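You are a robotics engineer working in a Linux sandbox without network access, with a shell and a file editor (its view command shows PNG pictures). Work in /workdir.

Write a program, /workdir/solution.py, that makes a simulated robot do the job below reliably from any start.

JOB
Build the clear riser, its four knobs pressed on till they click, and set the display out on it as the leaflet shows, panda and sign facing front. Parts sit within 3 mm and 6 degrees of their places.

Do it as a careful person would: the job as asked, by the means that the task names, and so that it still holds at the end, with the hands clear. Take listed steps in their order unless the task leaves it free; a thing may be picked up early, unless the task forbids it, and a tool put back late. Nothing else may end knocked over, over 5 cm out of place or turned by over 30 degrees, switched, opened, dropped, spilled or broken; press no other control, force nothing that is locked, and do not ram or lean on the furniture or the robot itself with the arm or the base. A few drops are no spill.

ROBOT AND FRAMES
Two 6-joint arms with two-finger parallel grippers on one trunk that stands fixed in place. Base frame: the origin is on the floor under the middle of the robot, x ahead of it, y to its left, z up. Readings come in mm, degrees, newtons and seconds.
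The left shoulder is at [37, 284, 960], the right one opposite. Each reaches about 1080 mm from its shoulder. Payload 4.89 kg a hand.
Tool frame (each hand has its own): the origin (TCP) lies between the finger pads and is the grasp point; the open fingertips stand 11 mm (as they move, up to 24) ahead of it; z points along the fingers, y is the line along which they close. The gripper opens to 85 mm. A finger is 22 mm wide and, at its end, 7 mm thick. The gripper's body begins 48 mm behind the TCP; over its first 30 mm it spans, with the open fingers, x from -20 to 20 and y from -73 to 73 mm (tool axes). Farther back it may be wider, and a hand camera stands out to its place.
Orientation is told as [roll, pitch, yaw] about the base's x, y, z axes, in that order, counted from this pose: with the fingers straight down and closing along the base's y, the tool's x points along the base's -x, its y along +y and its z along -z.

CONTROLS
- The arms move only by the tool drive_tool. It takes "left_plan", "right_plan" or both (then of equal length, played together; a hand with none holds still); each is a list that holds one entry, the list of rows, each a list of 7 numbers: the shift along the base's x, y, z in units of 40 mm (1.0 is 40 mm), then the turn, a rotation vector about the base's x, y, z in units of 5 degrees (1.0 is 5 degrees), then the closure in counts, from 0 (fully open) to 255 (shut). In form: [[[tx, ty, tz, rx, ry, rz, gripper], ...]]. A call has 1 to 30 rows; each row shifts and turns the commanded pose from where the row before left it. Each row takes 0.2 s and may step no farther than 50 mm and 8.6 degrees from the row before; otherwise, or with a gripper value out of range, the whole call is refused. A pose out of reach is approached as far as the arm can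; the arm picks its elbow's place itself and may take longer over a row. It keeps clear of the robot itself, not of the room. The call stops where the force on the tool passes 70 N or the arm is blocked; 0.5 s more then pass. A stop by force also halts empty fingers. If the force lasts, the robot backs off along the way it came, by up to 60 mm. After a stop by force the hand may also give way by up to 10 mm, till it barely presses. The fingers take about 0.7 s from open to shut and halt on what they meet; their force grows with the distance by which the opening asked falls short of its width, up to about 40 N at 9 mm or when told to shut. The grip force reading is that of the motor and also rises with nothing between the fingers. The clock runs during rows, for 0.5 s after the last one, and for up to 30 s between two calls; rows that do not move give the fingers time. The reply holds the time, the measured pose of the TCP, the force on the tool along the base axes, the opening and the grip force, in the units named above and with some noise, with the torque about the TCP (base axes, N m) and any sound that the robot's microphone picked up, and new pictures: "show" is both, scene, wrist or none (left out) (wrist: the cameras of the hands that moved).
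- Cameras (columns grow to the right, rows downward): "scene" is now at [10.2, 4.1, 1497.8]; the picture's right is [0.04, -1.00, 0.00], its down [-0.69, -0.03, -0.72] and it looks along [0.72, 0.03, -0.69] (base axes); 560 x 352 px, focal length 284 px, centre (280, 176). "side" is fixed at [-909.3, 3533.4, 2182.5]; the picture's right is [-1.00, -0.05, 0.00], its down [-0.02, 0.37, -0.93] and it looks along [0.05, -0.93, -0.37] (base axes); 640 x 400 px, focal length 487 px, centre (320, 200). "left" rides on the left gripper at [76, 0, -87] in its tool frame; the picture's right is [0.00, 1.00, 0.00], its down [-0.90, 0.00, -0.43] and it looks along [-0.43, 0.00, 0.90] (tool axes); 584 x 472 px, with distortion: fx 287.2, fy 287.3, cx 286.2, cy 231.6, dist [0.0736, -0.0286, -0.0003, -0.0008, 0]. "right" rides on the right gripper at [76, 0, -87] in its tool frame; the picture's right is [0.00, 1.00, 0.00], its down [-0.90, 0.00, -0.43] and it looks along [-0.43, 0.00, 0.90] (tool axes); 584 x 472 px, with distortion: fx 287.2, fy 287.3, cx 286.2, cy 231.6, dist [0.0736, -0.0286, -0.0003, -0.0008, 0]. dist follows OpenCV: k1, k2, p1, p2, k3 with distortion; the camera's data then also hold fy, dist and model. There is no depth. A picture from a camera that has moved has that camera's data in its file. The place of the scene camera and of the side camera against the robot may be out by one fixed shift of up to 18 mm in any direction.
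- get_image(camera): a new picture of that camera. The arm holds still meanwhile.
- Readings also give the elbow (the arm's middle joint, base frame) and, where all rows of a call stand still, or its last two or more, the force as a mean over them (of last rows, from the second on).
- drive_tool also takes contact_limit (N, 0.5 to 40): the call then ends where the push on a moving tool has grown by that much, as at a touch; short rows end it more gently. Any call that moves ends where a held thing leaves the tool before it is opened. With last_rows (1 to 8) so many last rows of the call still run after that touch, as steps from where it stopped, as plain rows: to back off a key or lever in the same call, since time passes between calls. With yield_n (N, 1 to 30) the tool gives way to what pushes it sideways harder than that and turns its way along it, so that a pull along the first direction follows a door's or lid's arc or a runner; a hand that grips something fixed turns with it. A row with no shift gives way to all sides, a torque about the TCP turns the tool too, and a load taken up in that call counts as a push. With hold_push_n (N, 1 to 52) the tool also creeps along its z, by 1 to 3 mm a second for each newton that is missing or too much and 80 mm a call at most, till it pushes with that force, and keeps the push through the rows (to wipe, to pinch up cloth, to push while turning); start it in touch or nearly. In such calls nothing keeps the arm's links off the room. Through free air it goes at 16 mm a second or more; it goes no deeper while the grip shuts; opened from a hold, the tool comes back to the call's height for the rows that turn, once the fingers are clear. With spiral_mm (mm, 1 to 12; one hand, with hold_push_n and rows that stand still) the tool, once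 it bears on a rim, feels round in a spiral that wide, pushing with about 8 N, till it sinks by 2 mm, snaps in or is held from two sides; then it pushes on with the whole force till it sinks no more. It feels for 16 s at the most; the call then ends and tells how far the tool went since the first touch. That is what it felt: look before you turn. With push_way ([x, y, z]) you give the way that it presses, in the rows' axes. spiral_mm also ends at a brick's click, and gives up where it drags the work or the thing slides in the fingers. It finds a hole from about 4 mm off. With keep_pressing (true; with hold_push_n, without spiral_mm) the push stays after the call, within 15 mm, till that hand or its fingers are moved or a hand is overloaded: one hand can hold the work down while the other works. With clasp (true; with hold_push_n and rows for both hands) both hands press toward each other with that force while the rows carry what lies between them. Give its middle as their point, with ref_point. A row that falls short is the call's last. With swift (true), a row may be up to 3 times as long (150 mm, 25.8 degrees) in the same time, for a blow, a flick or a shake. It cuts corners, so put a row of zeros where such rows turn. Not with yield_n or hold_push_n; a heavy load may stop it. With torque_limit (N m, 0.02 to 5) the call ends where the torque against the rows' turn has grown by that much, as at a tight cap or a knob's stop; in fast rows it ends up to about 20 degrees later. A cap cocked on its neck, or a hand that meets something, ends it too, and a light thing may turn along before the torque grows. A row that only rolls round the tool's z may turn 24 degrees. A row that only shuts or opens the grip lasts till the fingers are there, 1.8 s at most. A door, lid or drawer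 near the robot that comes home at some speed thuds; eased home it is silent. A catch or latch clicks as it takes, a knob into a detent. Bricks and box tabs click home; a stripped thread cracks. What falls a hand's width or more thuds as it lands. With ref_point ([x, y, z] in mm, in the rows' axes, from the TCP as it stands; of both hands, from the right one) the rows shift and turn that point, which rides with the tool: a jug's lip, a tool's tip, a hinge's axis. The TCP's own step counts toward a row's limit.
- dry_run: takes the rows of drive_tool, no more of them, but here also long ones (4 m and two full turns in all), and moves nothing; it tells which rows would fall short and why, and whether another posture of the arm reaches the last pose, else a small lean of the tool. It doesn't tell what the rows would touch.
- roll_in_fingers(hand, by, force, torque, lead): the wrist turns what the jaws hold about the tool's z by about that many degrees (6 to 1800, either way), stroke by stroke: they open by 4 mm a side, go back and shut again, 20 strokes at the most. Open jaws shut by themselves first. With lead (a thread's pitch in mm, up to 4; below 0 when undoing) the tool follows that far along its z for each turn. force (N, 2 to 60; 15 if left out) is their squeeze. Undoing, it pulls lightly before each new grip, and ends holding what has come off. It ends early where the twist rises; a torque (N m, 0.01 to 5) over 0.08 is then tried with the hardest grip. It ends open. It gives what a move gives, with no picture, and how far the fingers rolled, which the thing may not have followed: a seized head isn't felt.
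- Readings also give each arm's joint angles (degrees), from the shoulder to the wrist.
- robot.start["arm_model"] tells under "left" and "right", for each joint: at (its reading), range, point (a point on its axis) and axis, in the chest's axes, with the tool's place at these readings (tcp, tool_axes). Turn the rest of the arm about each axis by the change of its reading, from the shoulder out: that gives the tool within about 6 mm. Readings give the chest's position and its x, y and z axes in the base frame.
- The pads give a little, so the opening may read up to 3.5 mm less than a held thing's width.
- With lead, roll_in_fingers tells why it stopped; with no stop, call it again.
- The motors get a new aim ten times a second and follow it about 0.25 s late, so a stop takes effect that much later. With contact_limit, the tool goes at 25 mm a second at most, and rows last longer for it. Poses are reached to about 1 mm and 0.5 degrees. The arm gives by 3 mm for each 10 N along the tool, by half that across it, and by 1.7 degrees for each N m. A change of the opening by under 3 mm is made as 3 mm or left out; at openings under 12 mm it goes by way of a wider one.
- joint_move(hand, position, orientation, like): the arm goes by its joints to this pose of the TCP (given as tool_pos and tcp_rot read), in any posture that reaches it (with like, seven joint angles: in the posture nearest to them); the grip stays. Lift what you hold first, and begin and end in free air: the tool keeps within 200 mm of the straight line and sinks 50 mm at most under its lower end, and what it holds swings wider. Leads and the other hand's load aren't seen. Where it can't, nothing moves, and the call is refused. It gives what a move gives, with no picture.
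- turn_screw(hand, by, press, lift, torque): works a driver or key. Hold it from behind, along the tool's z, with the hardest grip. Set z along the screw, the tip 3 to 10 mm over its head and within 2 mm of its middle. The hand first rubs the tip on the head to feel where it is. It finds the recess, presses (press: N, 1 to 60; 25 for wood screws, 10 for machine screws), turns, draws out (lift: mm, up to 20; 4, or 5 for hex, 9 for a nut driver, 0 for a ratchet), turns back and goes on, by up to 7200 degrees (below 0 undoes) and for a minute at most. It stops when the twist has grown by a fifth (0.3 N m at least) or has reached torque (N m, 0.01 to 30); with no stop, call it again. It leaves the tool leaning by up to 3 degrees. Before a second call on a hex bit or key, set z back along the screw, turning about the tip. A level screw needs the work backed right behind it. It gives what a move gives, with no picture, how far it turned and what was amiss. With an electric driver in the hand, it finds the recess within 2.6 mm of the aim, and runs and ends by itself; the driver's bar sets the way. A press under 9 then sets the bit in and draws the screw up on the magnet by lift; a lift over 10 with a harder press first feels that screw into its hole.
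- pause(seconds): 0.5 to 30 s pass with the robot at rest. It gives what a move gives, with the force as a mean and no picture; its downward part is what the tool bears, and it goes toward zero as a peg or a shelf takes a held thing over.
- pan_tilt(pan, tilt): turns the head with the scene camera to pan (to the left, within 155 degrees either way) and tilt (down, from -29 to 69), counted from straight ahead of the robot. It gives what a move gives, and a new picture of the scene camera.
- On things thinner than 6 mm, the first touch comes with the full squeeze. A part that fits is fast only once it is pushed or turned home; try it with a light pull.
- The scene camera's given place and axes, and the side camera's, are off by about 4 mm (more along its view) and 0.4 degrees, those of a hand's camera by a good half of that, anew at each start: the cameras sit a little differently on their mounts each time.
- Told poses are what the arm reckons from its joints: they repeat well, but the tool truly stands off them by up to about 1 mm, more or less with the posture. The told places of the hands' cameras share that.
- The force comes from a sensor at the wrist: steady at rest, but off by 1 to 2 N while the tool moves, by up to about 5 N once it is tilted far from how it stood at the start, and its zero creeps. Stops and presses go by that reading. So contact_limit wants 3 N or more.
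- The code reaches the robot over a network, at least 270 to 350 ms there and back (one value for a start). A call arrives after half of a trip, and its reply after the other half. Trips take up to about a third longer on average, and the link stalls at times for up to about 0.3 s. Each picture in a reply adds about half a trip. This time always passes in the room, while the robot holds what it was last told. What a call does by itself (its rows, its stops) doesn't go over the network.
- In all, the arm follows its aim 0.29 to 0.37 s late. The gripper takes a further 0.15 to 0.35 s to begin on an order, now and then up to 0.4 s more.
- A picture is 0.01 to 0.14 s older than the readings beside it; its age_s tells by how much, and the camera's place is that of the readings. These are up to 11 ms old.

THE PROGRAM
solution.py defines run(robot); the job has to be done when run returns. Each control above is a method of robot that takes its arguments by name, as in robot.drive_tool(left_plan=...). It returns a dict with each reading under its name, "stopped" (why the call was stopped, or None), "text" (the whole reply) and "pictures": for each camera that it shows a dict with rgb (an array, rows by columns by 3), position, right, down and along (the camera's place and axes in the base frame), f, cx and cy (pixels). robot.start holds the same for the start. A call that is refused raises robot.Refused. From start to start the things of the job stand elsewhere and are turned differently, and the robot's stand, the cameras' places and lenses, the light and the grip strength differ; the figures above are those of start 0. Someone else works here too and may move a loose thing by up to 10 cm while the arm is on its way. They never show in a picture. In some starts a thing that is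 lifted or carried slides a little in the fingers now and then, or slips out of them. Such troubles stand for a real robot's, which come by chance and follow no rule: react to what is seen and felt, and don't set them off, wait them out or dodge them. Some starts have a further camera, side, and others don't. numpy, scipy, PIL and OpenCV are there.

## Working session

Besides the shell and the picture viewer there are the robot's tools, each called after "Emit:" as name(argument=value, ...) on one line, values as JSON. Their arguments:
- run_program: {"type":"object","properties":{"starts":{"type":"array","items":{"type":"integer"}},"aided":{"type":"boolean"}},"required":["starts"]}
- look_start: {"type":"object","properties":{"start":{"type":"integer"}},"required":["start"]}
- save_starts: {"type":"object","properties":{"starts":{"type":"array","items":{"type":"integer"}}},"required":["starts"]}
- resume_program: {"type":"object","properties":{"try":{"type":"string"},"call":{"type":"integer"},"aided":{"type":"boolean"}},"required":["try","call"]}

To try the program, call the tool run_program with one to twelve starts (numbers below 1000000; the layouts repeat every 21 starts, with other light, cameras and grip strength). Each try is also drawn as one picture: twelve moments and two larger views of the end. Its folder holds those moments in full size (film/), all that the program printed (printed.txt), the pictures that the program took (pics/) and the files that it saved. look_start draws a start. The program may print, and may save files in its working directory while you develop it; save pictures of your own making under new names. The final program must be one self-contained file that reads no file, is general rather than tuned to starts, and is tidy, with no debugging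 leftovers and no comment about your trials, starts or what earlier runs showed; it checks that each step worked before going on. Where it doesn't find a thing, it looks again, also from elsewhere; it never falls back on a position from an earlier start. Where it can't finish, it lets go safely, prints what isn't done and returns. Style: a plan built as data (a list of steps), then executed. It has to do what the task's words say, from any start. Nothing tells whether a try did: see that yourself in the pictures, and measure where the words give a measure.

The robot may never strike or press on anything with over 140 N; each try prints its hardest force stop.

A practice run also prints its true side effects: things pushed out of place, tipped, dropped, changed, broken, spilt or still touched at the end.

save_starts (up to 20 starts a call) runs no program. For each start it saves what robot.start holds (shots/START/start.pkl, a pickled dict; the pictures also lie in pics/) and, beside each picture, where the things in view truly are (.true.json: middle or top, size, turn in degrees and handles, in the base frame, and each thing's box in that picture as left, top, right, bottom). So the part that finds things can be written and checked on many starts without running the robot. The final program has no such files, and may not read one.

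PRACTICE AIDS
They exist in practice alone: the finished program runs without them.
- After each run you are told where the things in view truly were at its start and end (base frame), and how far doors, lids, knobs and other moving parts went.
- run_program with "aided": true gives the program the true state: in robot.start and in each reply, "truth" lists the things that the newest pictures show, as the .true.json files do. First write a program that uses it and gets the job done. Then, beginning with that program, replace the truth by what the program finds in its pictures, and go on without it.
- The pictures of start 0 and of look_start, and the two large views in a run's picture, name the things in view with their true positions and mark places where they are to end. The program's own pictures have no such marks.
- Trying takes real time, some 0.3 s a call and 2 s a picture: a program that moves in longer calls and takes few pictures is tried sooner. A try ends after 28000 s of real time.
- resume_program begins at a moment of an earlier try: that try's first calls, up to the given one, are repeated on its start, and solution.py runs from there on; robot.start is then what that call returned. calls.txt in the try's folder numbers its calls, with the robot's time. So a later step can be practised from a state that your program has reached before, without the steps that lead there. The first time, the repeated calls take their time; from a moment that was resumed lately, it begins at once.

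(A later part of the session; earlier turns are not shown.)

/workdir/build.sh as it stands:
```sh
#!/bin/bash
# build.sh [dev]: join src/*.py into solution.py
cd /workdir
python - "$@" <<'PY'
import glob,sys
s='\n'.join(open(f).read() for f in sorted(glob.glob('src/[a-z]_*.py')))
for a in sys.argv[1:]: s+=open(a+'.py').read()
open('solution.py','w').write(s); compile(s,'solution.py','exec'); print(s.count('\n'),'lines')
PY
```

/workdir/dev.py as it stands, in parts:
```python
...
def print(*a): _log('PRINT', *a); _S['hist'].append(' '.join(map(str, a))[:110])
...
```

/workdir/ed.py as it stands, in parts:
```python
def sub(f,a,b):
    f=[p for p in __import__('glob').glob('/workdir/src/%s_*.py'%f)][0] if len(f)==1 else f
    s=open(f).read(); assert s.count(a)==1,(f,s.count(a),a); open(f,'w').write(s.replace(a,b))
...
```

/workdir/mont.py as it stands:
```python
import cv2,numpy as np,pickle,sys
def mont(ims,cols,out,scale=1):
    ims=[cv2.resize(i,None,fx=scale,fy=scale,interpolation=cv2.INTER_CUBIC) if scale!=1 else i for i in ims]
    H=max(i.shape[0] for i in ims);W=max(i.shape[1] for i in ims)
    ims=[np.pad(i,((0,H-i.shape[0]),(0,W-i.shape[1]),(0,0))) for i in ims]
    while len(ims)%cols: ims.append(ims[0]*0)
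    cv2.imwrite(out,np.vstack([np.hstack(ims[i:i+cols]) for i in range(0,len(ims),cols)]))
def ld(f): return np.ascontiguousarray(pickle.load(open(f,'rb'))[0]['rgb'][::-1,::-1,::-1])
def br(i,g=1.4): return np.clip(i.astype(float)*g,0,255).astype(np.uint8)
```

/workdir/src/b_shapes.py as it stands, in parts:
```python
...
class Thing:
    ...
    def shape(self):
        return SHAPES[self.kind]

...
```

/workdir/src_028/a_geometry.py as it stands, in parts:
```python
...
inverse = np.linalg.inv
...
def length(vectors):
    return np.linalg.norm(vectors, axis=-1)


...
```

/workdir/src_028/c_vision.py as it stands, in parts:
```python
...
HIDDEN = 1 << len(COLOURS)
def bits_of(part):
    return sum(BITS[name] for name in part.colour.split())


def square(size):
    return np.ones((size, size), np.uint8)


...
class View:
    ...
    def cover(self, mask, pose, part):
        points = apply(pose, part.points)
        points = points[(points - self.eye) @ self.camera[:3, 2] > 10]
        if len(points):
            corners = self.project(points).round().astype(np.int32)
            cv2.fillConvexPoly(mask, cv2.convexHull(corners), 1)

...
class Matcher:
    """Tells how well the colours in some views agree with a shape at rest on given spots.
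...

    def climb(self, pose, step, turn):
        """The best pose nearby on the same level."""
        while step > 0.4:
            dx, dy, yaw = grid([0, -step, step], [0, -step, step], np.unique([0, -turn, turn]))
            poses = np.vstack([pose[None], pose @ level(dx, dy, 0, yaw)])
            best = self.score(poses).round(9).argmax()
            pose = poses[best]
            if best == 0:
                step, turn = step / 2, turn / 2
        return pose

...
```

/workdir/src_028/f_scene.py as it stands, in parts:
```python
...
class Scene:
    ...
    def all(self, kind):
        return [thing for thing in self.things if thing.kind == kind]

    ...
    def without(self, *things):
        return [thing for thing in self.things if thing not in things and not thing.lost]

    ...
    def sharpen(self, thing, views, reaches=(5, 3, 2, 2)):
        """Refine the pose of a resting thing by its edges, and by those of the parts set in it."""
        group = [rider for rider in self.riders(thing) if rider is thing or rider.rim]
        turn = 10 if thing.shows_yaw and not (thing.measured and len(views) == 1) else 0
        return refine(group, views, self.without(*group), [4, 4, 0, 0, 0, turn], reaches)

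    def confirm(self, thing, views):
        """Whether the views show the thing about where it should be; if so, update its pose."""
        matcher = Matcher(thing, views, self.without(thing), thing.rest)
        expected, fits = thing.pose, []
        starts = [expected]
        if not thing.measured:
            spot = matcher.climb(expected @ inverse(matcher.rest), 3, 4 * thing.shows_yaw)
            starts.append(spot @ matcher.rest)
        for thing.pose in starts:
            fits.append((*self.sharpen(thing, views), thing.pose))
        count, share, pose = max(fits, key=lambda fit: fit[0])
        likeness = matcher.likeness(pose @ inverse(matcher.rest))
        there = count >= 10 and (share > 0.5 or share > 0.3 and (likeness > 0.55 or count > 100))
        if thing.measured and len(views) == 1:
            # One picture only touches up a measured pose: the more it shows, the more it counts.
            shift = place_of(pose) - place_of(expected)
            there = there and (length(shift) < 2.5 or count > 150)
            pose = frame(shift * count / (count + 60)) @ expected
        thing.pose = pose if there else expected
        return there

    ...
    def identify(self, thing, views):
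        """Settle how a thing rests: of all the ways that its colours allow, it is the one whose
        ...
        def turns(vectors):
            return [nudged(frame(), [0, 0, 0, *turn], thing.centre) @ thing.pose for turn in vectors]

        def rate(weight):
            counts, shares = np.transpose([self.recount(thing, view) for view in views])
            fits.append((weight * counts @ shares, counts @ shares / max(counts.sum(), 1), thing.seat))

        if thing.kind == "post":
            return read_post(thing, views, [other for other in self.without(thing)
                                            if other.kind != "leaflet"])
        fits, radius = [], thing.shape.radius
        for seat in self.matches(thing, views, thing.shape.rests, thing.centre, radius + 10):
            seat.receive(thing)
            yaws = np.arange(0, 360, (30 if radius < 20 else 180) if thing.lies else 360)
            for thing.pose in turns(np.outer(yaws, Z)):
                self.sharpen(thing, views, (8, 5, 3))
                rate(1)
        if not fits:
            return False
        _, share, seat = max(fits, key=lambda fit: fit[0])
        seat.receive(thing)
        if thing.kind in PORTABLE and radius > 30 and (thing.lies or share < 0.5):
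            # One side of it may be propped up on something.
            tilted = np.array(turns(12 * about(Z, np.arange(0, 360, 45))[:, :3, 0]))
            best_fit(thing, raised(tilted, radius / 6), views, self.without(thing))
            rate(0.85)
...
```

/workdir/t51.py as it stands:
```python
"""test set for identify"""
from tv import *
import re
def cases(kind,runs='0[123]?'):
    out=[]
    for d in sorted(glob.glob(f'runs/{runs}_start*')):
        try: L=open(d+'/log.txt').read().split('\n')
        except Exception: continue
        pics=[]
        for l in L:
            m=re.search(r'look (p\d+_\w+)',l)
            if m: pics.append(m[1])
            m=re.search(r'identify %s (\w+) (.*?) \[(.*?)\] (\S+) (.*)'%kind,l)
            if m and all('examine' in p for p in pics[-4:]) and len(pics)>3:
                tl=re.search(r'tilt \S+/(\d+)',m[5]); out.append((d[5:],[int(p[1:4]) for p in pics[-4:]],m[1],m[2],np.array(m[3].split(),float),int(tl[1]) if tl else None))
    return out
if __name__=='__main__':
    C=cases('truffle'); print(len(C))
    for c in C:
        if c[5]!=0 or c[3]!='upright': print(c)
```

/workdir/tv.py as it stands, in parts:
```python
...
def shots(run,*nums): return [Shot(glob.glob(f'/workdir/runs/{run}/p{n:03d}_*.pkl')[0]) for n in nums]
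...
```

```bash
cd /workdir && time timeout 550 python t55.py knob 2>&1 | tail -70
```

```text
017_start1    78 upri | upri 0.67    0 | upri 0.40    0 | upri 0.61    0 | upri 0.91    0 | upri 0.95    0 | upsi 0.96    0
017_start1   101 upri | upri 0.44    0 | upri 0.22    0 | upri 0.52    0 | upri 0.85    0 | upri 0.86    0 | upsi 0.99    0
017_start1   125 upri | upri 0.70    0 | upri 0.41    0 | upri 0.63    0 | upri 0.86    0 | upri 0.86    0 | upsi 1.00    0
017_start1   159 upri | upri 0.46    0 | upri 0.27    0 | upri 0.58    0 | upri 0.90    0 | upri 0.90    0 | upri 0.99    0
023_start11  113    0 | upri 0.54    0 | upri 0.24    0 | upri 0.59    0 | upri 0.80    0 | upri 0.73    0 | upri 0.92    0
023_start19  142   90 | lyin 0.23  -92 | lyin 0.08  -92 | lyin 0.34   89 | lyin 0.22  -92 | lyin 0.07  -92 | lyin 0.39  -92
023_start19  202 upri | upri 0.54    0 | upri 0.31    0 | upri 0.79    0 | upri 0.42    0 | upri 0.24    0 | upri 0.73    0
023_start19  229 lyin | lyin 0.33  -60 | lyin 0.18  -60 | lyin 0.54  -60 | lyin 0.37  -61 | lyin 0.23  -61 | lyin 0.63  -61
023_start19  246 upri | upri 0.68    0 | upri 0.29    0 | upri 0.45    0 | upri 0.64    0 | upri 0.59    0 | upri 0.92    0
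023_start19  269 upsi | upsi 0.98    0 | upsi 0.49    0 | upsi 0.72    0 | upri 0.81    0 | upri 0.95    0 | upsi 0.85    0
023_start19  289 upri | upri 0.56    0 | upri 0.23    0 | upri 0.43    0 | upri 0.62    0 | upri 0.57    0 | upri 0.92    0
023_start19  313 lyin | lyin 0.28 -115 | lyin 0.13 -115 | lyin 0.48 -115 | lyin 0.30 -115 | lyin 0.14 -115 | lyin 0.46 -115
023_start19  333 lyin | lyin 0.39 -121 | lyin 0.24 -121 | lyin 0.61 -121 | lyin 0.37 -121 | lyin 0.27 -121 | lyin 0.72 -121
023_start19  350 upri | upri 0.39    0 | upri 0.15    0 | upri 0.45    0 | upri 0.66    0 | upri 0.61    0 | upri 0.91    0
023_start19  371 upri | upri 0.70    0 | upri 0.31    0 | upri 0.46    0 | upri 0.64    0 | upri 0.56    0 | upri 0.88    0
023_start27  179 upri | upri 0.42    0 | upri 0.18    0 | upri 0.45    0 | upri 0.65    0 | upri 0.61    0 | upri 0.93    0
023_start8    90 lyin | lyin 0.43  -64 | lyin 0.22  -64 | lyin 0.51  -63 | lyin 0.41  -63 | lyin 0.31  -63 | lyin 0.76  -63
023_start8   111 lyin | lyin 0.23   92 | lyin 0.11   92 | lyin 0.46   91 | lyin 0.27   90 | lyin 0.13   90 | lyin 0.48   90
023_start8   134 lyin | lyin 0.29   -1 | lyin 0.10   -1 | lyin 0.42   -1 | lyin 0.24   -1 | lyin 0.10   -1 | lyin 0.40  177
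023_start8   152 upri | upri 0.40    0 | upri 0.19    0 | upri 0.48    0 | upri 0.75    0 | upri 0.72    0 | upri 0.96    0
024_start57   71 lyin | lyin 0.21   90 | lyin 0.09   90 | lyin 0.42   90 | lyin 0.31   90 | lyin 0.17   90 | lyin 0.53   90
024_start61   80 upri | upri 0.41    0 | upri 0.17    0 | upri 0.41    0 | upri 0.56    0 | upri 0.50    0 | upri 0.91    0
025_start79   79 lyin | lyin 0.27   90 | lyin 0.11   90 | lyin 0.45   90 | lyin 0.25   90 | lyin 0.10   90 | lyin 0.44   90
025_start81   81 lyin | lyin 0.28 -179 | lyin 0.12 -179 | lyin 0.43 -179 | lyin 0.33 -179 | lyin 0.13 -179 | lyin 0.40 -179
029_start91   69    0 | upri 0.96    0 | upri 0.35    0 | upri 0.50    0 | upsi 0.95    0 | upsi 0.97    0 | upri 0.99    0
032_start105  81    0 | upri 0.40    0 | upri 0.17    0 | upri 0.43    0 | upri 0.59    0 | upri 0.56    0 | upri 0.95    0
032_start98   82 upri | upri 0.59    0 | upri 0.23    0 | upri 0.41    0 | upri 0.51    0 | upri 0.48    0 | upri 0.94    0
real	1m3.712s
user	2m2.015s
sys	0m0.308s
```

```bash
cd /workdir && cp -r src src_032 && cat ed.py && python - <<'EOF'
from ed import *
sub('c','''    def climb(self, pose, step, turn):''','''    def coverage(self, spot):
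        """How well the shape's silhouettes and the patches of its colour coincide, from 0 to 1."""
        main, counts = self.shape.parts[0], np.zeros(3)
        for view, image in zip(self.views, self.images):
            drawn = np.zeros(image.shape, np.uint8)
            view.cover(drawn, spot @ self.rest, main)
            patch = cv2.dilate(np.uint8(image & bits_of(main) > 0), square(3))
            window = (cv2.dilate(drawn, square(15)) > 0) & (image != HIDDEN)
            counts += np.bincount((drawn + patch)[window], minlength=3)
        return counts[2] / max(counts[1:].sum(), 1)

    def climb(self, pose, step, turn):''')
sub('f','''            yaws = np.arange(0, 360, (30 if radius < 20 else 180) if thing.lies else 360)
            for thing.pose in turns(np.outer(yaws, Z)):
                self.sharpen(thing, views, (8, 5, 3))
                rate(1)
''','''            matcher = Matcher(thing, views, self.without(thing), thing.rest)
            yaws = np.arange(0, 360, (30 if radius < 20 else 180) if thing.lies else 360)
            for thing.pose in turns(np.outer(yaws, Z)):
                if radius < 20:     # its outline is much the same any way up, so its colour counts
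                    spot = matcher.climb(thing.pose @ inverse(matcher.rest), 3, 0)
                    thing.pose = spot @ matcher.rest
                    self.sharpen(thing, views, (5, 3, 2))
                    rate(matcher.coverage(thing.pose @ inverse(matcher.rest)) ** 6)
                else:
                    self.sharpen(thing, views, (8, 5, 3))
                    rate(1)
''')
EOF
./build.sh dev; cat > t56.py <<'EOF'
from t51 import *
from multiprocessing import Pool
def one(c):
    try: S=shots(c[0],*c[1])
    except Exception as e: return None
    sc=S[-1].scene; V=[s.view for s in S]; t=min(sc.all(KIND),key=lambda t:length(t.centre-c[4]))
    t0=time.time(); ok=sc.identify(t,V)
    return '%-12s %3d %4s | %s %s %.1fs'%(c[0],c[1][0],c[5] if c[5] is not None else c[3][:4],ok,t.rest,time.time()-t0)
import time
KIND=sys.argv[1]
C=[c for c in cases(KIND) if c[0][:3]>='017' and c[2]=='True' and c[5]!=20]
C=[c for c in C if c[5]!=0 and (c[0],c[1][0]) not in [('032_start96',k) for k in (138,154,170)]+[('017_start14',153),('017_start14',166),('017_start2',153),('023_start27',379)]]+[c for c in C if c[5]==0][::9] if KIND=='truffle' else C[::3]
with Pool(2) as p:
    for r in p.imap(one,C): print(r,flush=True)
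EOF
head -30 tv.py; timeout 400 python t56.py truffle; cat t49.py
```

```text
def sub(f,a,b):
    f=[p for p in __import__('glob').glob('/workdir/src/%s_*.py'%f)][0] if len(f)==1 else f
    s=open(f).read(); assert s.count(a)==1,(f,s.count(a),a); open(f,'w').write(s.replace(a,b))
def between(f,a,z,b):
    """replace from a up to (not including) z"""
    f=[p for p in __import__('glob').glob('/workdir/src/%s_*.py'%f)][0] if len(f)==1 else f
    s=open(f).read(); assert s.count(a)==1,(f,s.count(a),a); i=s.index(a); j=s.index(z,i+1) if z else len(s); open(f,'w').write(s[:i]+b+s[j:])
2138 lines
"""offline helpers"""
import glob,pickle,time,sys
for _f in sorted(glob.glob('/workdir/src/[a-z]_*.py')): exec(compile(open(_f).read(),_f,'exec'))
from mont import mont,br
np.set_printoptions(precision=1,suppress=True,linewidth=190)
def toolof(r,h): return frame(r[h+'_tool_pos'],Rotation.from_euler('xyz',r[h+'_tcp_rot'],degrees=True).as_matrix()@np.diag([-1.,1,-1]))
def load(f,h,lens):
    p,T,r=pickle.load(open(f,'rb'))
    if h+'_tool_pos' in r: v=View(p,lens,toolof(r,h),r[h+'_grip_width'])
    else:
        v=View(p,lens,None,85); v.tool=v.told@inverse(frame((76,0,-87),np.array([[0,1,0],[-.903,0,-.4295],[-.4295,0,.903]]).T))
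    v.truth=T or []; v.hand=h; v.name=f; return v
def survey_views(d,pat='s[012]'):
    L={'left':Lens(),'right':Lens()}; V=[]
    for h in L:
        vs=[load(f,h,L[h]) for f in sorted(glob.glob(f'{d}/{pat}{h[0]}.pkl'))]; L[h].grey=balance(vs); V+=vs
    return V,L
def draw(v,things,g=1.3,k=1,hid=False):
    im=br(v.picture['rgb'][...,::-1],g).copy()
    if hid: m=v.hidden(); im[m&~(cv2.erode(m.astype(np.uint8),np.ones((3,3)))>0)]=(255,0,255)
    if k!=1: im=cv2.resize(im,None,fx=k,fy=k,interpolation=cv2.INTER_CUBIC)
    for t in things:
        P=contour(v,[t])[0]
        for u in ((v.project(P)+.5)*k-.5).round().astype(int):
            if 0<=u[0]<im.shape[1] and 0<=u[1]<im.shape[0]: im[u[1],u[0]]=(255,255,0)
    return im[::-1,::-1].copy()
def crop(v,t,size=200,g=1.4,things=None,kmax=5):
    uv=v.project(apply(t.pose,t.shape.points)); m=(uv.max(0)+uv.min(0))/2; k=min(kmax,(size-10)/(np.ptp(uv,axis=0).max()+10)); c=size/2
    im=br(cv2.warpAffine(v.picture['rgb'][...,::-1],np.array([[-k,0,c+k*m[0]],[0,-k,c+k*m[1]]]),(size,size),flags=cv2.INTER_CUBIC),g).copy()
    for o in things or [t]:
017_start14  143  149 | True on its head 3.7s
017_start14  176   96 | True lying 0 3.7s
017_start14  183   96 | True lying 0 3.6s
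017_start16  112   90 | True lying 0 3.5s
023_start27  371  171 | True on its head 3.4s
023_start27  387  172 | True on its head 3.5s
023_start27  394   96 | True lying 0 3.1s
023_start8   240   96 | True lying 0 3.1s
023_start8   245   96 | True lying 0 3.1s
023_start8   253   96 | True lying 0 3.2s
023_start8   261   96 | True lying 0 3.1s
029_start85  109   90 | True lying 0 3.1s
029_start91  110   90 | True lying 0 3.1s
032_start96  130   96 | True lying 0 3.2s
032_start96  146   96 | True lying 0 3.2s
032_start96  162   96 | True lying 0 3.2s
032_start96  178   96 | True lying 0 3.2s
032_start98  154   96 | True lying 0 3.1s
032_start98  162   96 | True lying 0 3.1s
017_start14  126    0 | True upright 3.1s
017_start2   209    0 | True upright 3.3s
023_start27  239    0 | True upright 3.2s
023_start27  311    0 | True upright 3.2s
023_start8   266    0 | True upright 3.0s
025_start63  166    0 | True upright 3.3s
025_start63  265    0 | True upright 3.3s
025_start71  153    0 | True upright 3.4s
025_start73  170    0 | True upright 3.3s
025_start73  270    0 | True upright 3.4s
025_start81  185    0 | True upright 3.4s
029_start85  114    0 | True upright 3.1s
"""final errors of the display, relative to the plinth (fitted by posts and tins), deck and dish"""
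from tv import *
import collections
E=collections.defaultdict(list)
for d in sorted(sum([glob.glob(f'runs/{r}_start*') for r in sys.argv[1:]],[])):
    try: T=pickle.load(open(d+'/endtruth.pkl','rb'))
    except Exception: continue
    get=lambda n:[o for o in T if n in o['name'] and 'block' not in o['name'] and 'rest' not in o['name']]
    pl=get('plinth')[0]; P=level(*pl['centre'][:2],0,pl['yaw']); loc=lambda o:apply(inverse(P),[o['centre']])[0]
    want=[('post',(*a,803)) for a in POST_HOLES]+[('tin',(*a,776.8)) for a in SOCKETS.values()]
    pairs=[(np.array(w[:2]),min(get(n),key=lambda o:length(loc(o)-w))['centre'][:2]) for n,w in want if get(n)]
    pairs=[(a,b) for a,b in pairs if length(apply(P,[(*a,0)])[0,:2]-b)<5]
    if len(pairs)<6: continue
    f=least_squares(lambda v:np.concatenate([apply(P@level(v[0],v[1],0,v[2]),[(*a,0)])[0,:2]-b for a,b in pairs]+[v*.2]),np.zeros(3)).x; P=P@level(f[0],f[1],0,f[2])
    m=lambda k:(MARKS[k][0],MARKS[k][1]+35.5); row={}
    for nm,n,w in [('deck','deck',(0,35.5,860)),('gtub','tub',(*m('green tub'),894)),('rtub','tub',(*m('red tub'),894)),('panda','panda',(*m('panda'),890)),('dish','dish',(*m('dish'),860))]+[(f'tr{y}','truffle',(m('dish')[0],m('dish')[1]+y,863.8)) for y in (0,29,-29)]:
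        if get(n):
            e=loc(min(get(n),key=lambda o:length(loc(o)-w)))-w
            if length(e)<6: row[nm]=e[:2]; E[nm].append(e[:2])
    for k in ('tr0','tr29','tr-29'):
        if k in row and 'dish' in row: E[k+'-dish'].append(row[k]-row['dish'])
    for k in ('gtub','rtub','panda','dish'):
        if k in row and 'deck' in row: E[k+'-deck'].append(row[k]-row['deck'])
for k,v in E.items(): v=np.array(v); print('%-11s n %d mean'%(k,len(v)),v.mean(0).round(2).tolist(),'sd',v.std(0).round(2).tolist(),'max %.1f'%length(v).max())
```

```bash
cd /workdir && python t49.py 029 032; cat dev.py; grep -n -i "truffle\|dish" runs/032_start99/log.txt | cut -c1-220 | tail -60
```

```text
deck        n 24 mean [-0.28, -0.86] sd [0.68, 0.5] max 2.0
gtub        n 24 mean [-0.19, 0.12] sd [0.56, 0.79] max 1.8
rtub        n 24 mean [-0.19, -0.06] sd [0.83, 0.78] max 2.0
panda       n 22 mean [0.18, 0.0] sd [0.99, 0.59] max 2.8
dish        n 24 mean [-0.2, -0.14] sd [0.74, 0.61] max 2.1
tr0         n 22 mean [-0.69, -0.32] sd [0.88, 0.83] max 2.6
tr29        n 22 mean [-0.8, -0.18] sd [0.96, 1.19] max 4.6
tr-29       n 22 mean [-0.8, 0.04] sd [0.95, 0.65] max 3.3
tr0-dish    n 22 mean [-0.46, -0.27] sd [0.58, 0.54] max 2.0
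tr29-dish   n 22 mean [-0.57, -0.13] sd [0.64, 1.29] max 5.1
tr-29-dish  n 22 mean [-0.57, 0.09] sd [0.59, 0.73] max 2.1
gtub-deck   n 24 mean [0.09, 0.97] sd [0.61, 0.72] max 2.7
rtub-deck   n 24 mean [0.1, 0.8] sd [1.01, 0.92] max 3.5
panda-deck  n 22 mean [0.48, 0.85] sd [0.93, 0.79] max 2.7
dish-deck   n 24 mean [0.09, 0.72] sd [0.68, 0.82] max 2.9


# ======================= development hook (not part of the final program)
import pickle as _pk, time as _time, traceback as _tb, builtins as _bi, os as _os
np.set_printoptions(precision=1, suppress=True, linewidth=220)
_LOG = open('log.txt', 'w'); _S = dict(n=0, t=0, pic=0, job=None, truth=[], hist=[])
def _log(*a): _bi.print('%6.1f' % _S['t'], *a, file=_LOG, flush=True)
def print(*a): _log('PRINT', *a); _S['hist'].append(' '.join(map(str, a))[:110])
_NAMES = {'sign in holder': 'sign', 'holder': 'rest', 'rack': 'block'}
def _err(thing):
    c = [o for o in _S['truth'] if _NAMES.get(thing.kind, thing.kind).split()[-1] in o['name']]
    if thing.kind != 'rack': c = [o for o in c if 'block' not in o['name'] and ('rest' not in o['name']) == (thing.kind != 'holder')]
    if not c: return 'no truth'
    m = apply(thing.pose, [thing.shape.middle if thing.kind != 'sign in holder' else (0, 0, 36)])[0]
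    o = min(c, key=lambda o: length(o['centre'] - m)); r = thing.shape.repeat
    return 'err %s yaw %.1f tilt %.1f/%s' % (m - o['centre'], ((yaw_of(thing.pose) - o['yaw'] + r / 2) % r - r / 2) * (r > 15), tilt_of(thing.pose), o.get('tilt'))
class _Spy:
    def __init__(s, r): s.r = r; s.start = r.start
    def __getattr__(s, name):
        def call(**kw):
            _S['n'] += 1
            if _S['n'] > _S.get('budget', 1100): raise RuntimeError('call budget')
            rep = getattr(s.r, name)(**kw)
            _S['t'] = rep.get('t', _S['t'])
            if name == 'get_image': _S['truth'] = rep.get('truth') or []
            elif name == 'drive_tool':
                h = 'left' if 'left_plan' in kw else 'right'; rows = np.array(kw[h + '_plan'][0])
                extra = [l for l in rep['text'].split('\n') if not l.startswith(('t:', 'left', 'right', 'chest', 'head'))]
                _log('  #%d' % _S['n'], h[0], len(rows), 'd', rows[:, :3].sum(0) * 40, 'g', int(rows[0, 6]), {k: v for k, v in kw.items() if 'plan' not in k and k != 'push_way'} or '',
                     '->', rep[h + '_tool_pos'], 'F', rep[h + '_contact_force'], 'w', rep[h + '_grip_width'], rep[h + '_grasp_force'], ' | '.join(extra).replace('the force on the tool changed by as much as was asked; the commanded pose now lies on the row\'s line, as far along as the tool got', 'TOUCH').replace(' (left hand)', '').replace(' (right hand)', '')[:300])
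            return rep
        return call
def _wrap(cls, name, after=None, before=None):
    f = getattr(cls, name)
    def g(*a, **k):
        t0 = _time.process_time()
        if before: before(*a, **k)
        r = f(*a, **k)
        if after: after(r, _time.process_time() - t0, *a, **k)
        return r
    setattr(cls, name, g)
def _state():
    j = _S['job']
    return [(t.kind, t.pose, j.scene.things.index(t.on) if t.on else None, t.rest, t.lost, (t.rim, t.measured, [(_ix(s.base), s.place, s.rim) for s in t.seats])) for t in j.scene.things]
def _ix(t): return _S['job'].scene.things.index(t) if t else None
def _looked(v, dt, hand):
    import sys
    _S['pic'] += 1; j = _S['job']; fr = sys._getframe(2); tag = fr.f_code.co_name
    while tag in ('view_from', 'look_around', 'glance') or '<' in tag: fr = fr.f_back; tag = fr.f_code.co_name
    name = 'p%03d_%s_%s' % (_S['pic'], tag, hand.name[0]); _log('  look', name, ('held ' + _err(hand.held)) if hand.held else '')
    p = dict(v.picture); p['rgb'] = cv2.imencode('.png', p['rgb'])[1]
    _pk.dump(dict(picture=p, tool=hand.tool, opening=hand.opening, error=hand.lens.error, grey=hand.lens.grey, truth=_S['truth'], things=_state(), step=_S.get('step'), call=_S['n'],
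                  sides=j.scene.sides if j.scene else None, held=j.scene.things.index(hand.held) if hand.held else None, grasp=hand.grasp, asked=hand.asked,
                  lenses={h.name[0]: (h.lens.error, h.lens.grey) for h in j.hands.values()}, placed={k: j.scene.things.index(t) for k, t in j.placed.items()},
                  handle=hand.handle and vars(hand.handle), clicked=[_ix(t) for t in j.clicked]), open(name + '.pkl', 'wb'))
_wrap(Hand, 'look', _looked)
_wrap(Matcher, 'likeness', lambda r, dt, m, *a: _S.update(like=r))
_wrap(Scene, 'sharpen', lambda r, dt, *a: _S.setdefault('fits', []).append(r))
_wrap(Scene, 'confirm', lambda r, dt, s, t, v: _log('  confirm', t.kind, r, 'n %d share %.2f like %.2f' % (*max(_S['fits'], key=lambda f: f[0]), _S.get('like', 0)), place_of(t.pose), '%.1f' % yaw_of(t.pose), _err(t)), lambda *a: _S.update(fits=[]))
_wrap(Scene, 'identify', lambda r, dt, s, t, *a: _log('  identify', t.kind, r, t.rest, place_of(t.pose), '%.1f' % yaw_of(t.pose), _err(t), '%.1fs' % dt))
_wrap(Scene, 'discover', lambda r, dt, s, t, *a, **k: _log('  discover', t.kind, r, t.rest, 'like %.2f' % _S.get('like', 0), place_of(t.pose), '%.1f' % yaw_of(t.pose), _err(t) if len(a) > 1 else '', '%.1fs' % dt))
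_refine = refine
def refine(things, views, others, spread, *a):
    p0 = things[0].pose; r = _refine(things, views, others, spread, *a)
    if spread[2]: _log('  refine', things[0].kind, 'n %d share %.2f' % r, 'change', place_of(things[0].pose) - place_of(p0), Rotation.from_matrix(things[0].pose[:3, :3] @ p0[:3, :3].T).as_rotvec(degrees=True), _err(things[0]))
    return r
def _planned(m, dt, j, t, goal, start=None):
    f = lambda T: 'lean %.0f roll %.0f spare %.0f' % (tilt_of(T @ DOWN), posture(m.side, T)[1], posture(m.side, T)[0])
    m and start is None and _log("  plan", t.kind, t.rest, place_of(t.pose), '->', place_of(goal), '%s c%.1f w%.0f o%.0f | %s | %s' % ('LR'[m.side < 0], m.cost, m.handle.width, m.opening, f(t.pose @ m.grasp), f(goal @ m.spin @ m.grasp)) if m else None, '%.1fs' % dt)
_wrap(Job, 'plan', _planned)
_wrap(Job, 'attempt', None, lambda j, s: (_S.update(job=j, step=s.title), _log('STEP', s.title, 'call', _S['n'])))
_calibrate = calibrate
def calibrate(*a):
    r = _calibrate(*a); _log('  calibrated %d' % r, np.round(a[1][0].lens.error, 2).tolist(), place_of(a[0].pose), '%.2f' % yaw_of(a[0].pose)); return r
_run = run
def run(robot):
    try: _run(_Spy(robot))
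    except Exception: _log(_tb.format_exc()); _bi.print(_tb.format_exc()[-160:])
    _log('END cpu %.0f' % _time.process_time(), 'calls', _S['n'], 'pics', _S['pic'])
    _pk.dump(_state(), open('end.pkl', 'wb')); _bi.print(len(_S['hist']) - 1, 'setbacks;', _S['hist'][-1:])
def _grade(T):
    get = lambda n: [o for o in T if n in o['name'] and 'block' not in o['name'] and 'rest' not in o['name']]
    pl = get('plinth')[0]; P = level(*pl['centre'][:2], 0, pl['yaw']); loc = lambda o: apply(inverse(P), [o['centre']])[0]
    d = lambda k: (MARKS[k][0], MARKS[k][1] + 35.5)
    want = [('post', (*a, 803), None) for a in POST_HOLES] + [('tin', (*a, 776.8), None) for a in SOCKETS.values()] + [('knob', (*a, 859), None) for a in POST_HOLES]
    pairs = [(np.array(w[:2]), min(get(n), key=lambda o: length(loc(o) - w))['centre'][:2]) for n, w, _ in want[:7] if get(n)]
    pairs = [(a, b) for a, b in pairs if length(apply(P, [(*a, 0)])[0, :2] - b) < 5]
    if len(pairs) > 2:
        f = least_squares(lambda v: np.concatenate([apply(P @ level(v[0], v[1], 0, v[2]), [(*a, 0)])[0, :2] - b for a, b in pairs] + [v * .2]), np.zeros(3)).x; P = P @ level(f[0], f[1], 0, f[2])
    want += [('sign', (*SLOT, 790), 360), ('deck', (0, 35.5, 860), 360), ('tub', (*d('green tub'), 894), 180), ('tub', (*d('red tub'), 894), 180), ('panda', (*d('panda'), 890), 360), ('dish', (*d('dish'), 860), 180)]
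    want += [('truffle', (d('dish')[0], d('dish')[1] + y, 863.8), None) for y in (29, 0, -29)]; out = []
    for n, w, rep in want:
        if not get(n): out.append(n + ' unseen'); continue
        o = min(get(n), key=lambda o: length(loc(o) - w)); e = loc(o) - w; y = ((o['yaw'] - yaw_of(P) + rep / 2) % rep - rep / 2) if rep else 0
        bad = length(e) > 3 or abs(y) > 6 or o.get('tilt', 0) > 6
        if bad or length(e) > 1.8 or abs(y) > 3: out.append('%s%s %s y%.0f t%s' % ('BAD ' * int(bad), n, e.round(1).tolist() if length(e) < 15 else 'far', y, o.get('tilt', 0)))
    return '; '.join(out) or 'all within 1.8'
_run2 = run
def run(robot):
    _run2(robot)
    T = robot.get_image(camera='scene').get('truth')
    if T: _pk.dump(T, open('endtruth.pkl', 'wb')); _log('PRINT GRADE', _grade(T))
26:  25.6   discover dish True upright like 0.97 [ 699.9 -213.   740. ] 145.1  0.6s
27:  25.6   discover truffle True upright like 0.70 [ 918.  -305.5  740. ] 0.0  0.3s
28:  25.6   discover truffle True upright like 0.77 [ 711.6 -455.7  740. ] 0.0  0.3s
29:  25.6   discover truffle True upright like 0.67 [ 913.4 -385.6  740. ] 0.0  0.2s
84: 106.5   confirm dish True n 164 share 0.87 like 0.96 [ 699.6 -214.6  740. ] 145.8 err [ 0.6 -0.6  0. ] yaw -0.2 tilt 0.0/0
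85: 106.5   confirm truffle True n 72 share 0.99 like 0.68 [ 916.9 -306.   740. ] 0.0 err [206.9 149.   -0.3] yaw -0.0 tilt 0.0/0
86: 106.5   confirm truffle True n 60 share 1.00 like 0.75 [ 710.6 -456.3  740. ] 0.0 err [ 0.6 -1.3 -0.3] yaw -0.0 tilt 0.0/0
87: 106.5   confirm truffle True n 61 share 1.00 like 0.67 [ 911.7 -385.7  740. ] 0.0 err [201.7  69.3  -0.3] yaw -0.0 tilt 0.0/0
529: 963.4 STEP set the dish on its mark call 361
530: 963.4   plan dish upright [ 699.6 -214.6  740. ] -> [840.2 -44.3 850. ] R c1.2 w56 o71 | lean 0 roll -50 spare 257 | lean 0 roll 17 spare 46 0.2s
534: 974.6   confirm dish True n 98 share 0.65 like 0.94 [ 699.2 -214.8  740. ] 146.1 err [ 0.2 -0.8  0. ] yaw 0.1 tilt 0.0/0
547: 997.4   confirm dish True n 97 share 0.65 like 0.94 [841.  -44.2 850. ] 89.5 err [ 1.  -0.2  0. ] yaw 0.5 tilt 0.0/0
568:1033.9 STEP lay truffle 1 in the dish call 388
569:1033.9   plan truffle upright [ 916.9 -306.   740. ] -> [841.1 -44.8 854. ] R c0.5 w21 o36 | lean 0 roll -76 spare 61 | lean 0 roll -73 spare 43 0.3s
573:1043.5   confirm truffle True n 61 share 0.80 like 0.74 [ 916.2 -306.   740. ] 0.0 err [ 0.2 -1.  -0.3] yaw 0.0 tilt 0.0/0
580:1056.7   confirm dish True n 63 share 0.70 like 0.88 [840.6 -44.4 850. ] 89.5 err [ 0.6 -0.4  0. ] yaw 0.5 tilt 0.0/0
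587:1066.2   confirm dish True n 72 share 0.71 like 0.73 [840.7 -44.6 850. ] 89.5 err [ 0.7 -0.6  0. ] yaw 0.5 tilt 0.0/0
588:1066.2   confirm truffle True n 59 share 0.79 like 0.70 [840.5 -44.6 854. ] 14.5 err [ 0.5 -1.6 -0.3] yaw 0.0 tilt 0.0/0
589:1066.2 STEP lay truffle 2 in the dish call 401
590:1066.2   plan truffle upright [ 911.7 -385.7  740. ] -> [811.7 -44.3 854. ] R c4.3 w21 o36 | lean 0 roll 8 spare 74 | lean 0 roll 18 spare 69 0.2s
593:1072.4   confirm truffle True n 67 share 0.88 like 0.66 [ 910.7 -385.2  740. ] 0.0 err [-0.3 -1.2 -0.3] yaw 0.0 tilt 0.0/0
601:1087.4   confirm dish True n 68 share 0.82 like 0.96 [840.7 -44.3 850. ] 89.5 err [ 0.7 -0.3  0. ] yaw 0.5 tilt 0.0/0
608:1096.5   confirm dish True n 75 share 0.87 like 0.95 [840.8 -44.4 850. ] 89.5 err [ 0.8 -0.4  0. ] yaw 0.5 tilt 0.0/0
609:1096.5   confirm truffle True n 53 share 0.73 like 0.72 [811.2 -43.3 854. ] 14.5 err [ 0.2 -1.3 -0.3] yaw -0.0 tilt 0.0/0
610:1096.5 STEP lay truffle 3 in the dish call 414
611:1096.5   plan truffle upright [ 710.6 -456.3  740. ] -> [869.8 -44.6 854. ] R c4.6 w21 o36 | lean 5 roll 15 spare 297 | lean 5 roll 17 spare 38 0.2s
614:1101.7   confirm truffle True n 61 share 0.78 like 0.80 [ 709.8 -455.9  740. ] 0.0 err [-0.2 -0.9 -0.3] yaw -0.0 tilt 0.0/0
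622:1117.3   confirm dish True n 85 share 0.68 like 0.96 [840.8 -43.9 850. ] 89.5 err [0.8 0.1 0. ] yaw 0.5 tilt 0.0/0
629:1126.5   confirm dish True n 98 share 0.69 like 0.97 [840.7 -44.  850. ] 89.5 err [0.7 0.  0. ] yaw 0.5 tilt 0.0/0
630:1126.5   confirm truffle True n 55 share 0.73 like 0.73 [869.4 -43.7 854. ] 29.5 err [ 0.4 -0.7 -0.3] yaw 0.0 tilt 0.0/0
640:1133.1   confirm dish True n 174 share 0.92 like 0.96 [841.  -44.6 850. ] 89.3 err [ 1.  -0.6  0. ] yaw 0.3 tilt 0.0/0
641:1133.1   confirm truffle True n 71 share 0.90 like 0.82 [840.5 -44.  854. ] 14.3 err [ 0.5 -1.  -0.3] yaw 0.0 tilt 0.0/0
642:1133.1   confirm truffle True n 61 share 0.90 like 0.73 [869.6 -43.9 854. ] 29.3 err [ 0.6 -0.9 -0.3] yaw 0.0 tilt 0.0/0
643:1133.1   confirm truffle True n 53 share 0.65 like 0.77 [811.3 -42.9 854. ] 14.3 err [ 0.3 -0.9 -0.3] yaw 0.0 tilt 0.0/0
648:1138.2 PRINT GRADE knob unseen; knob unseen; knob unseen; knob unseen; sign unseen; truffle [-2.1, 0.0, 0.2] y0 t0; truffle [-2.2, 0.0, 0.2] y0 t0; BAD truffle [-3.3, 0.0, 0.2] y0 t0
```

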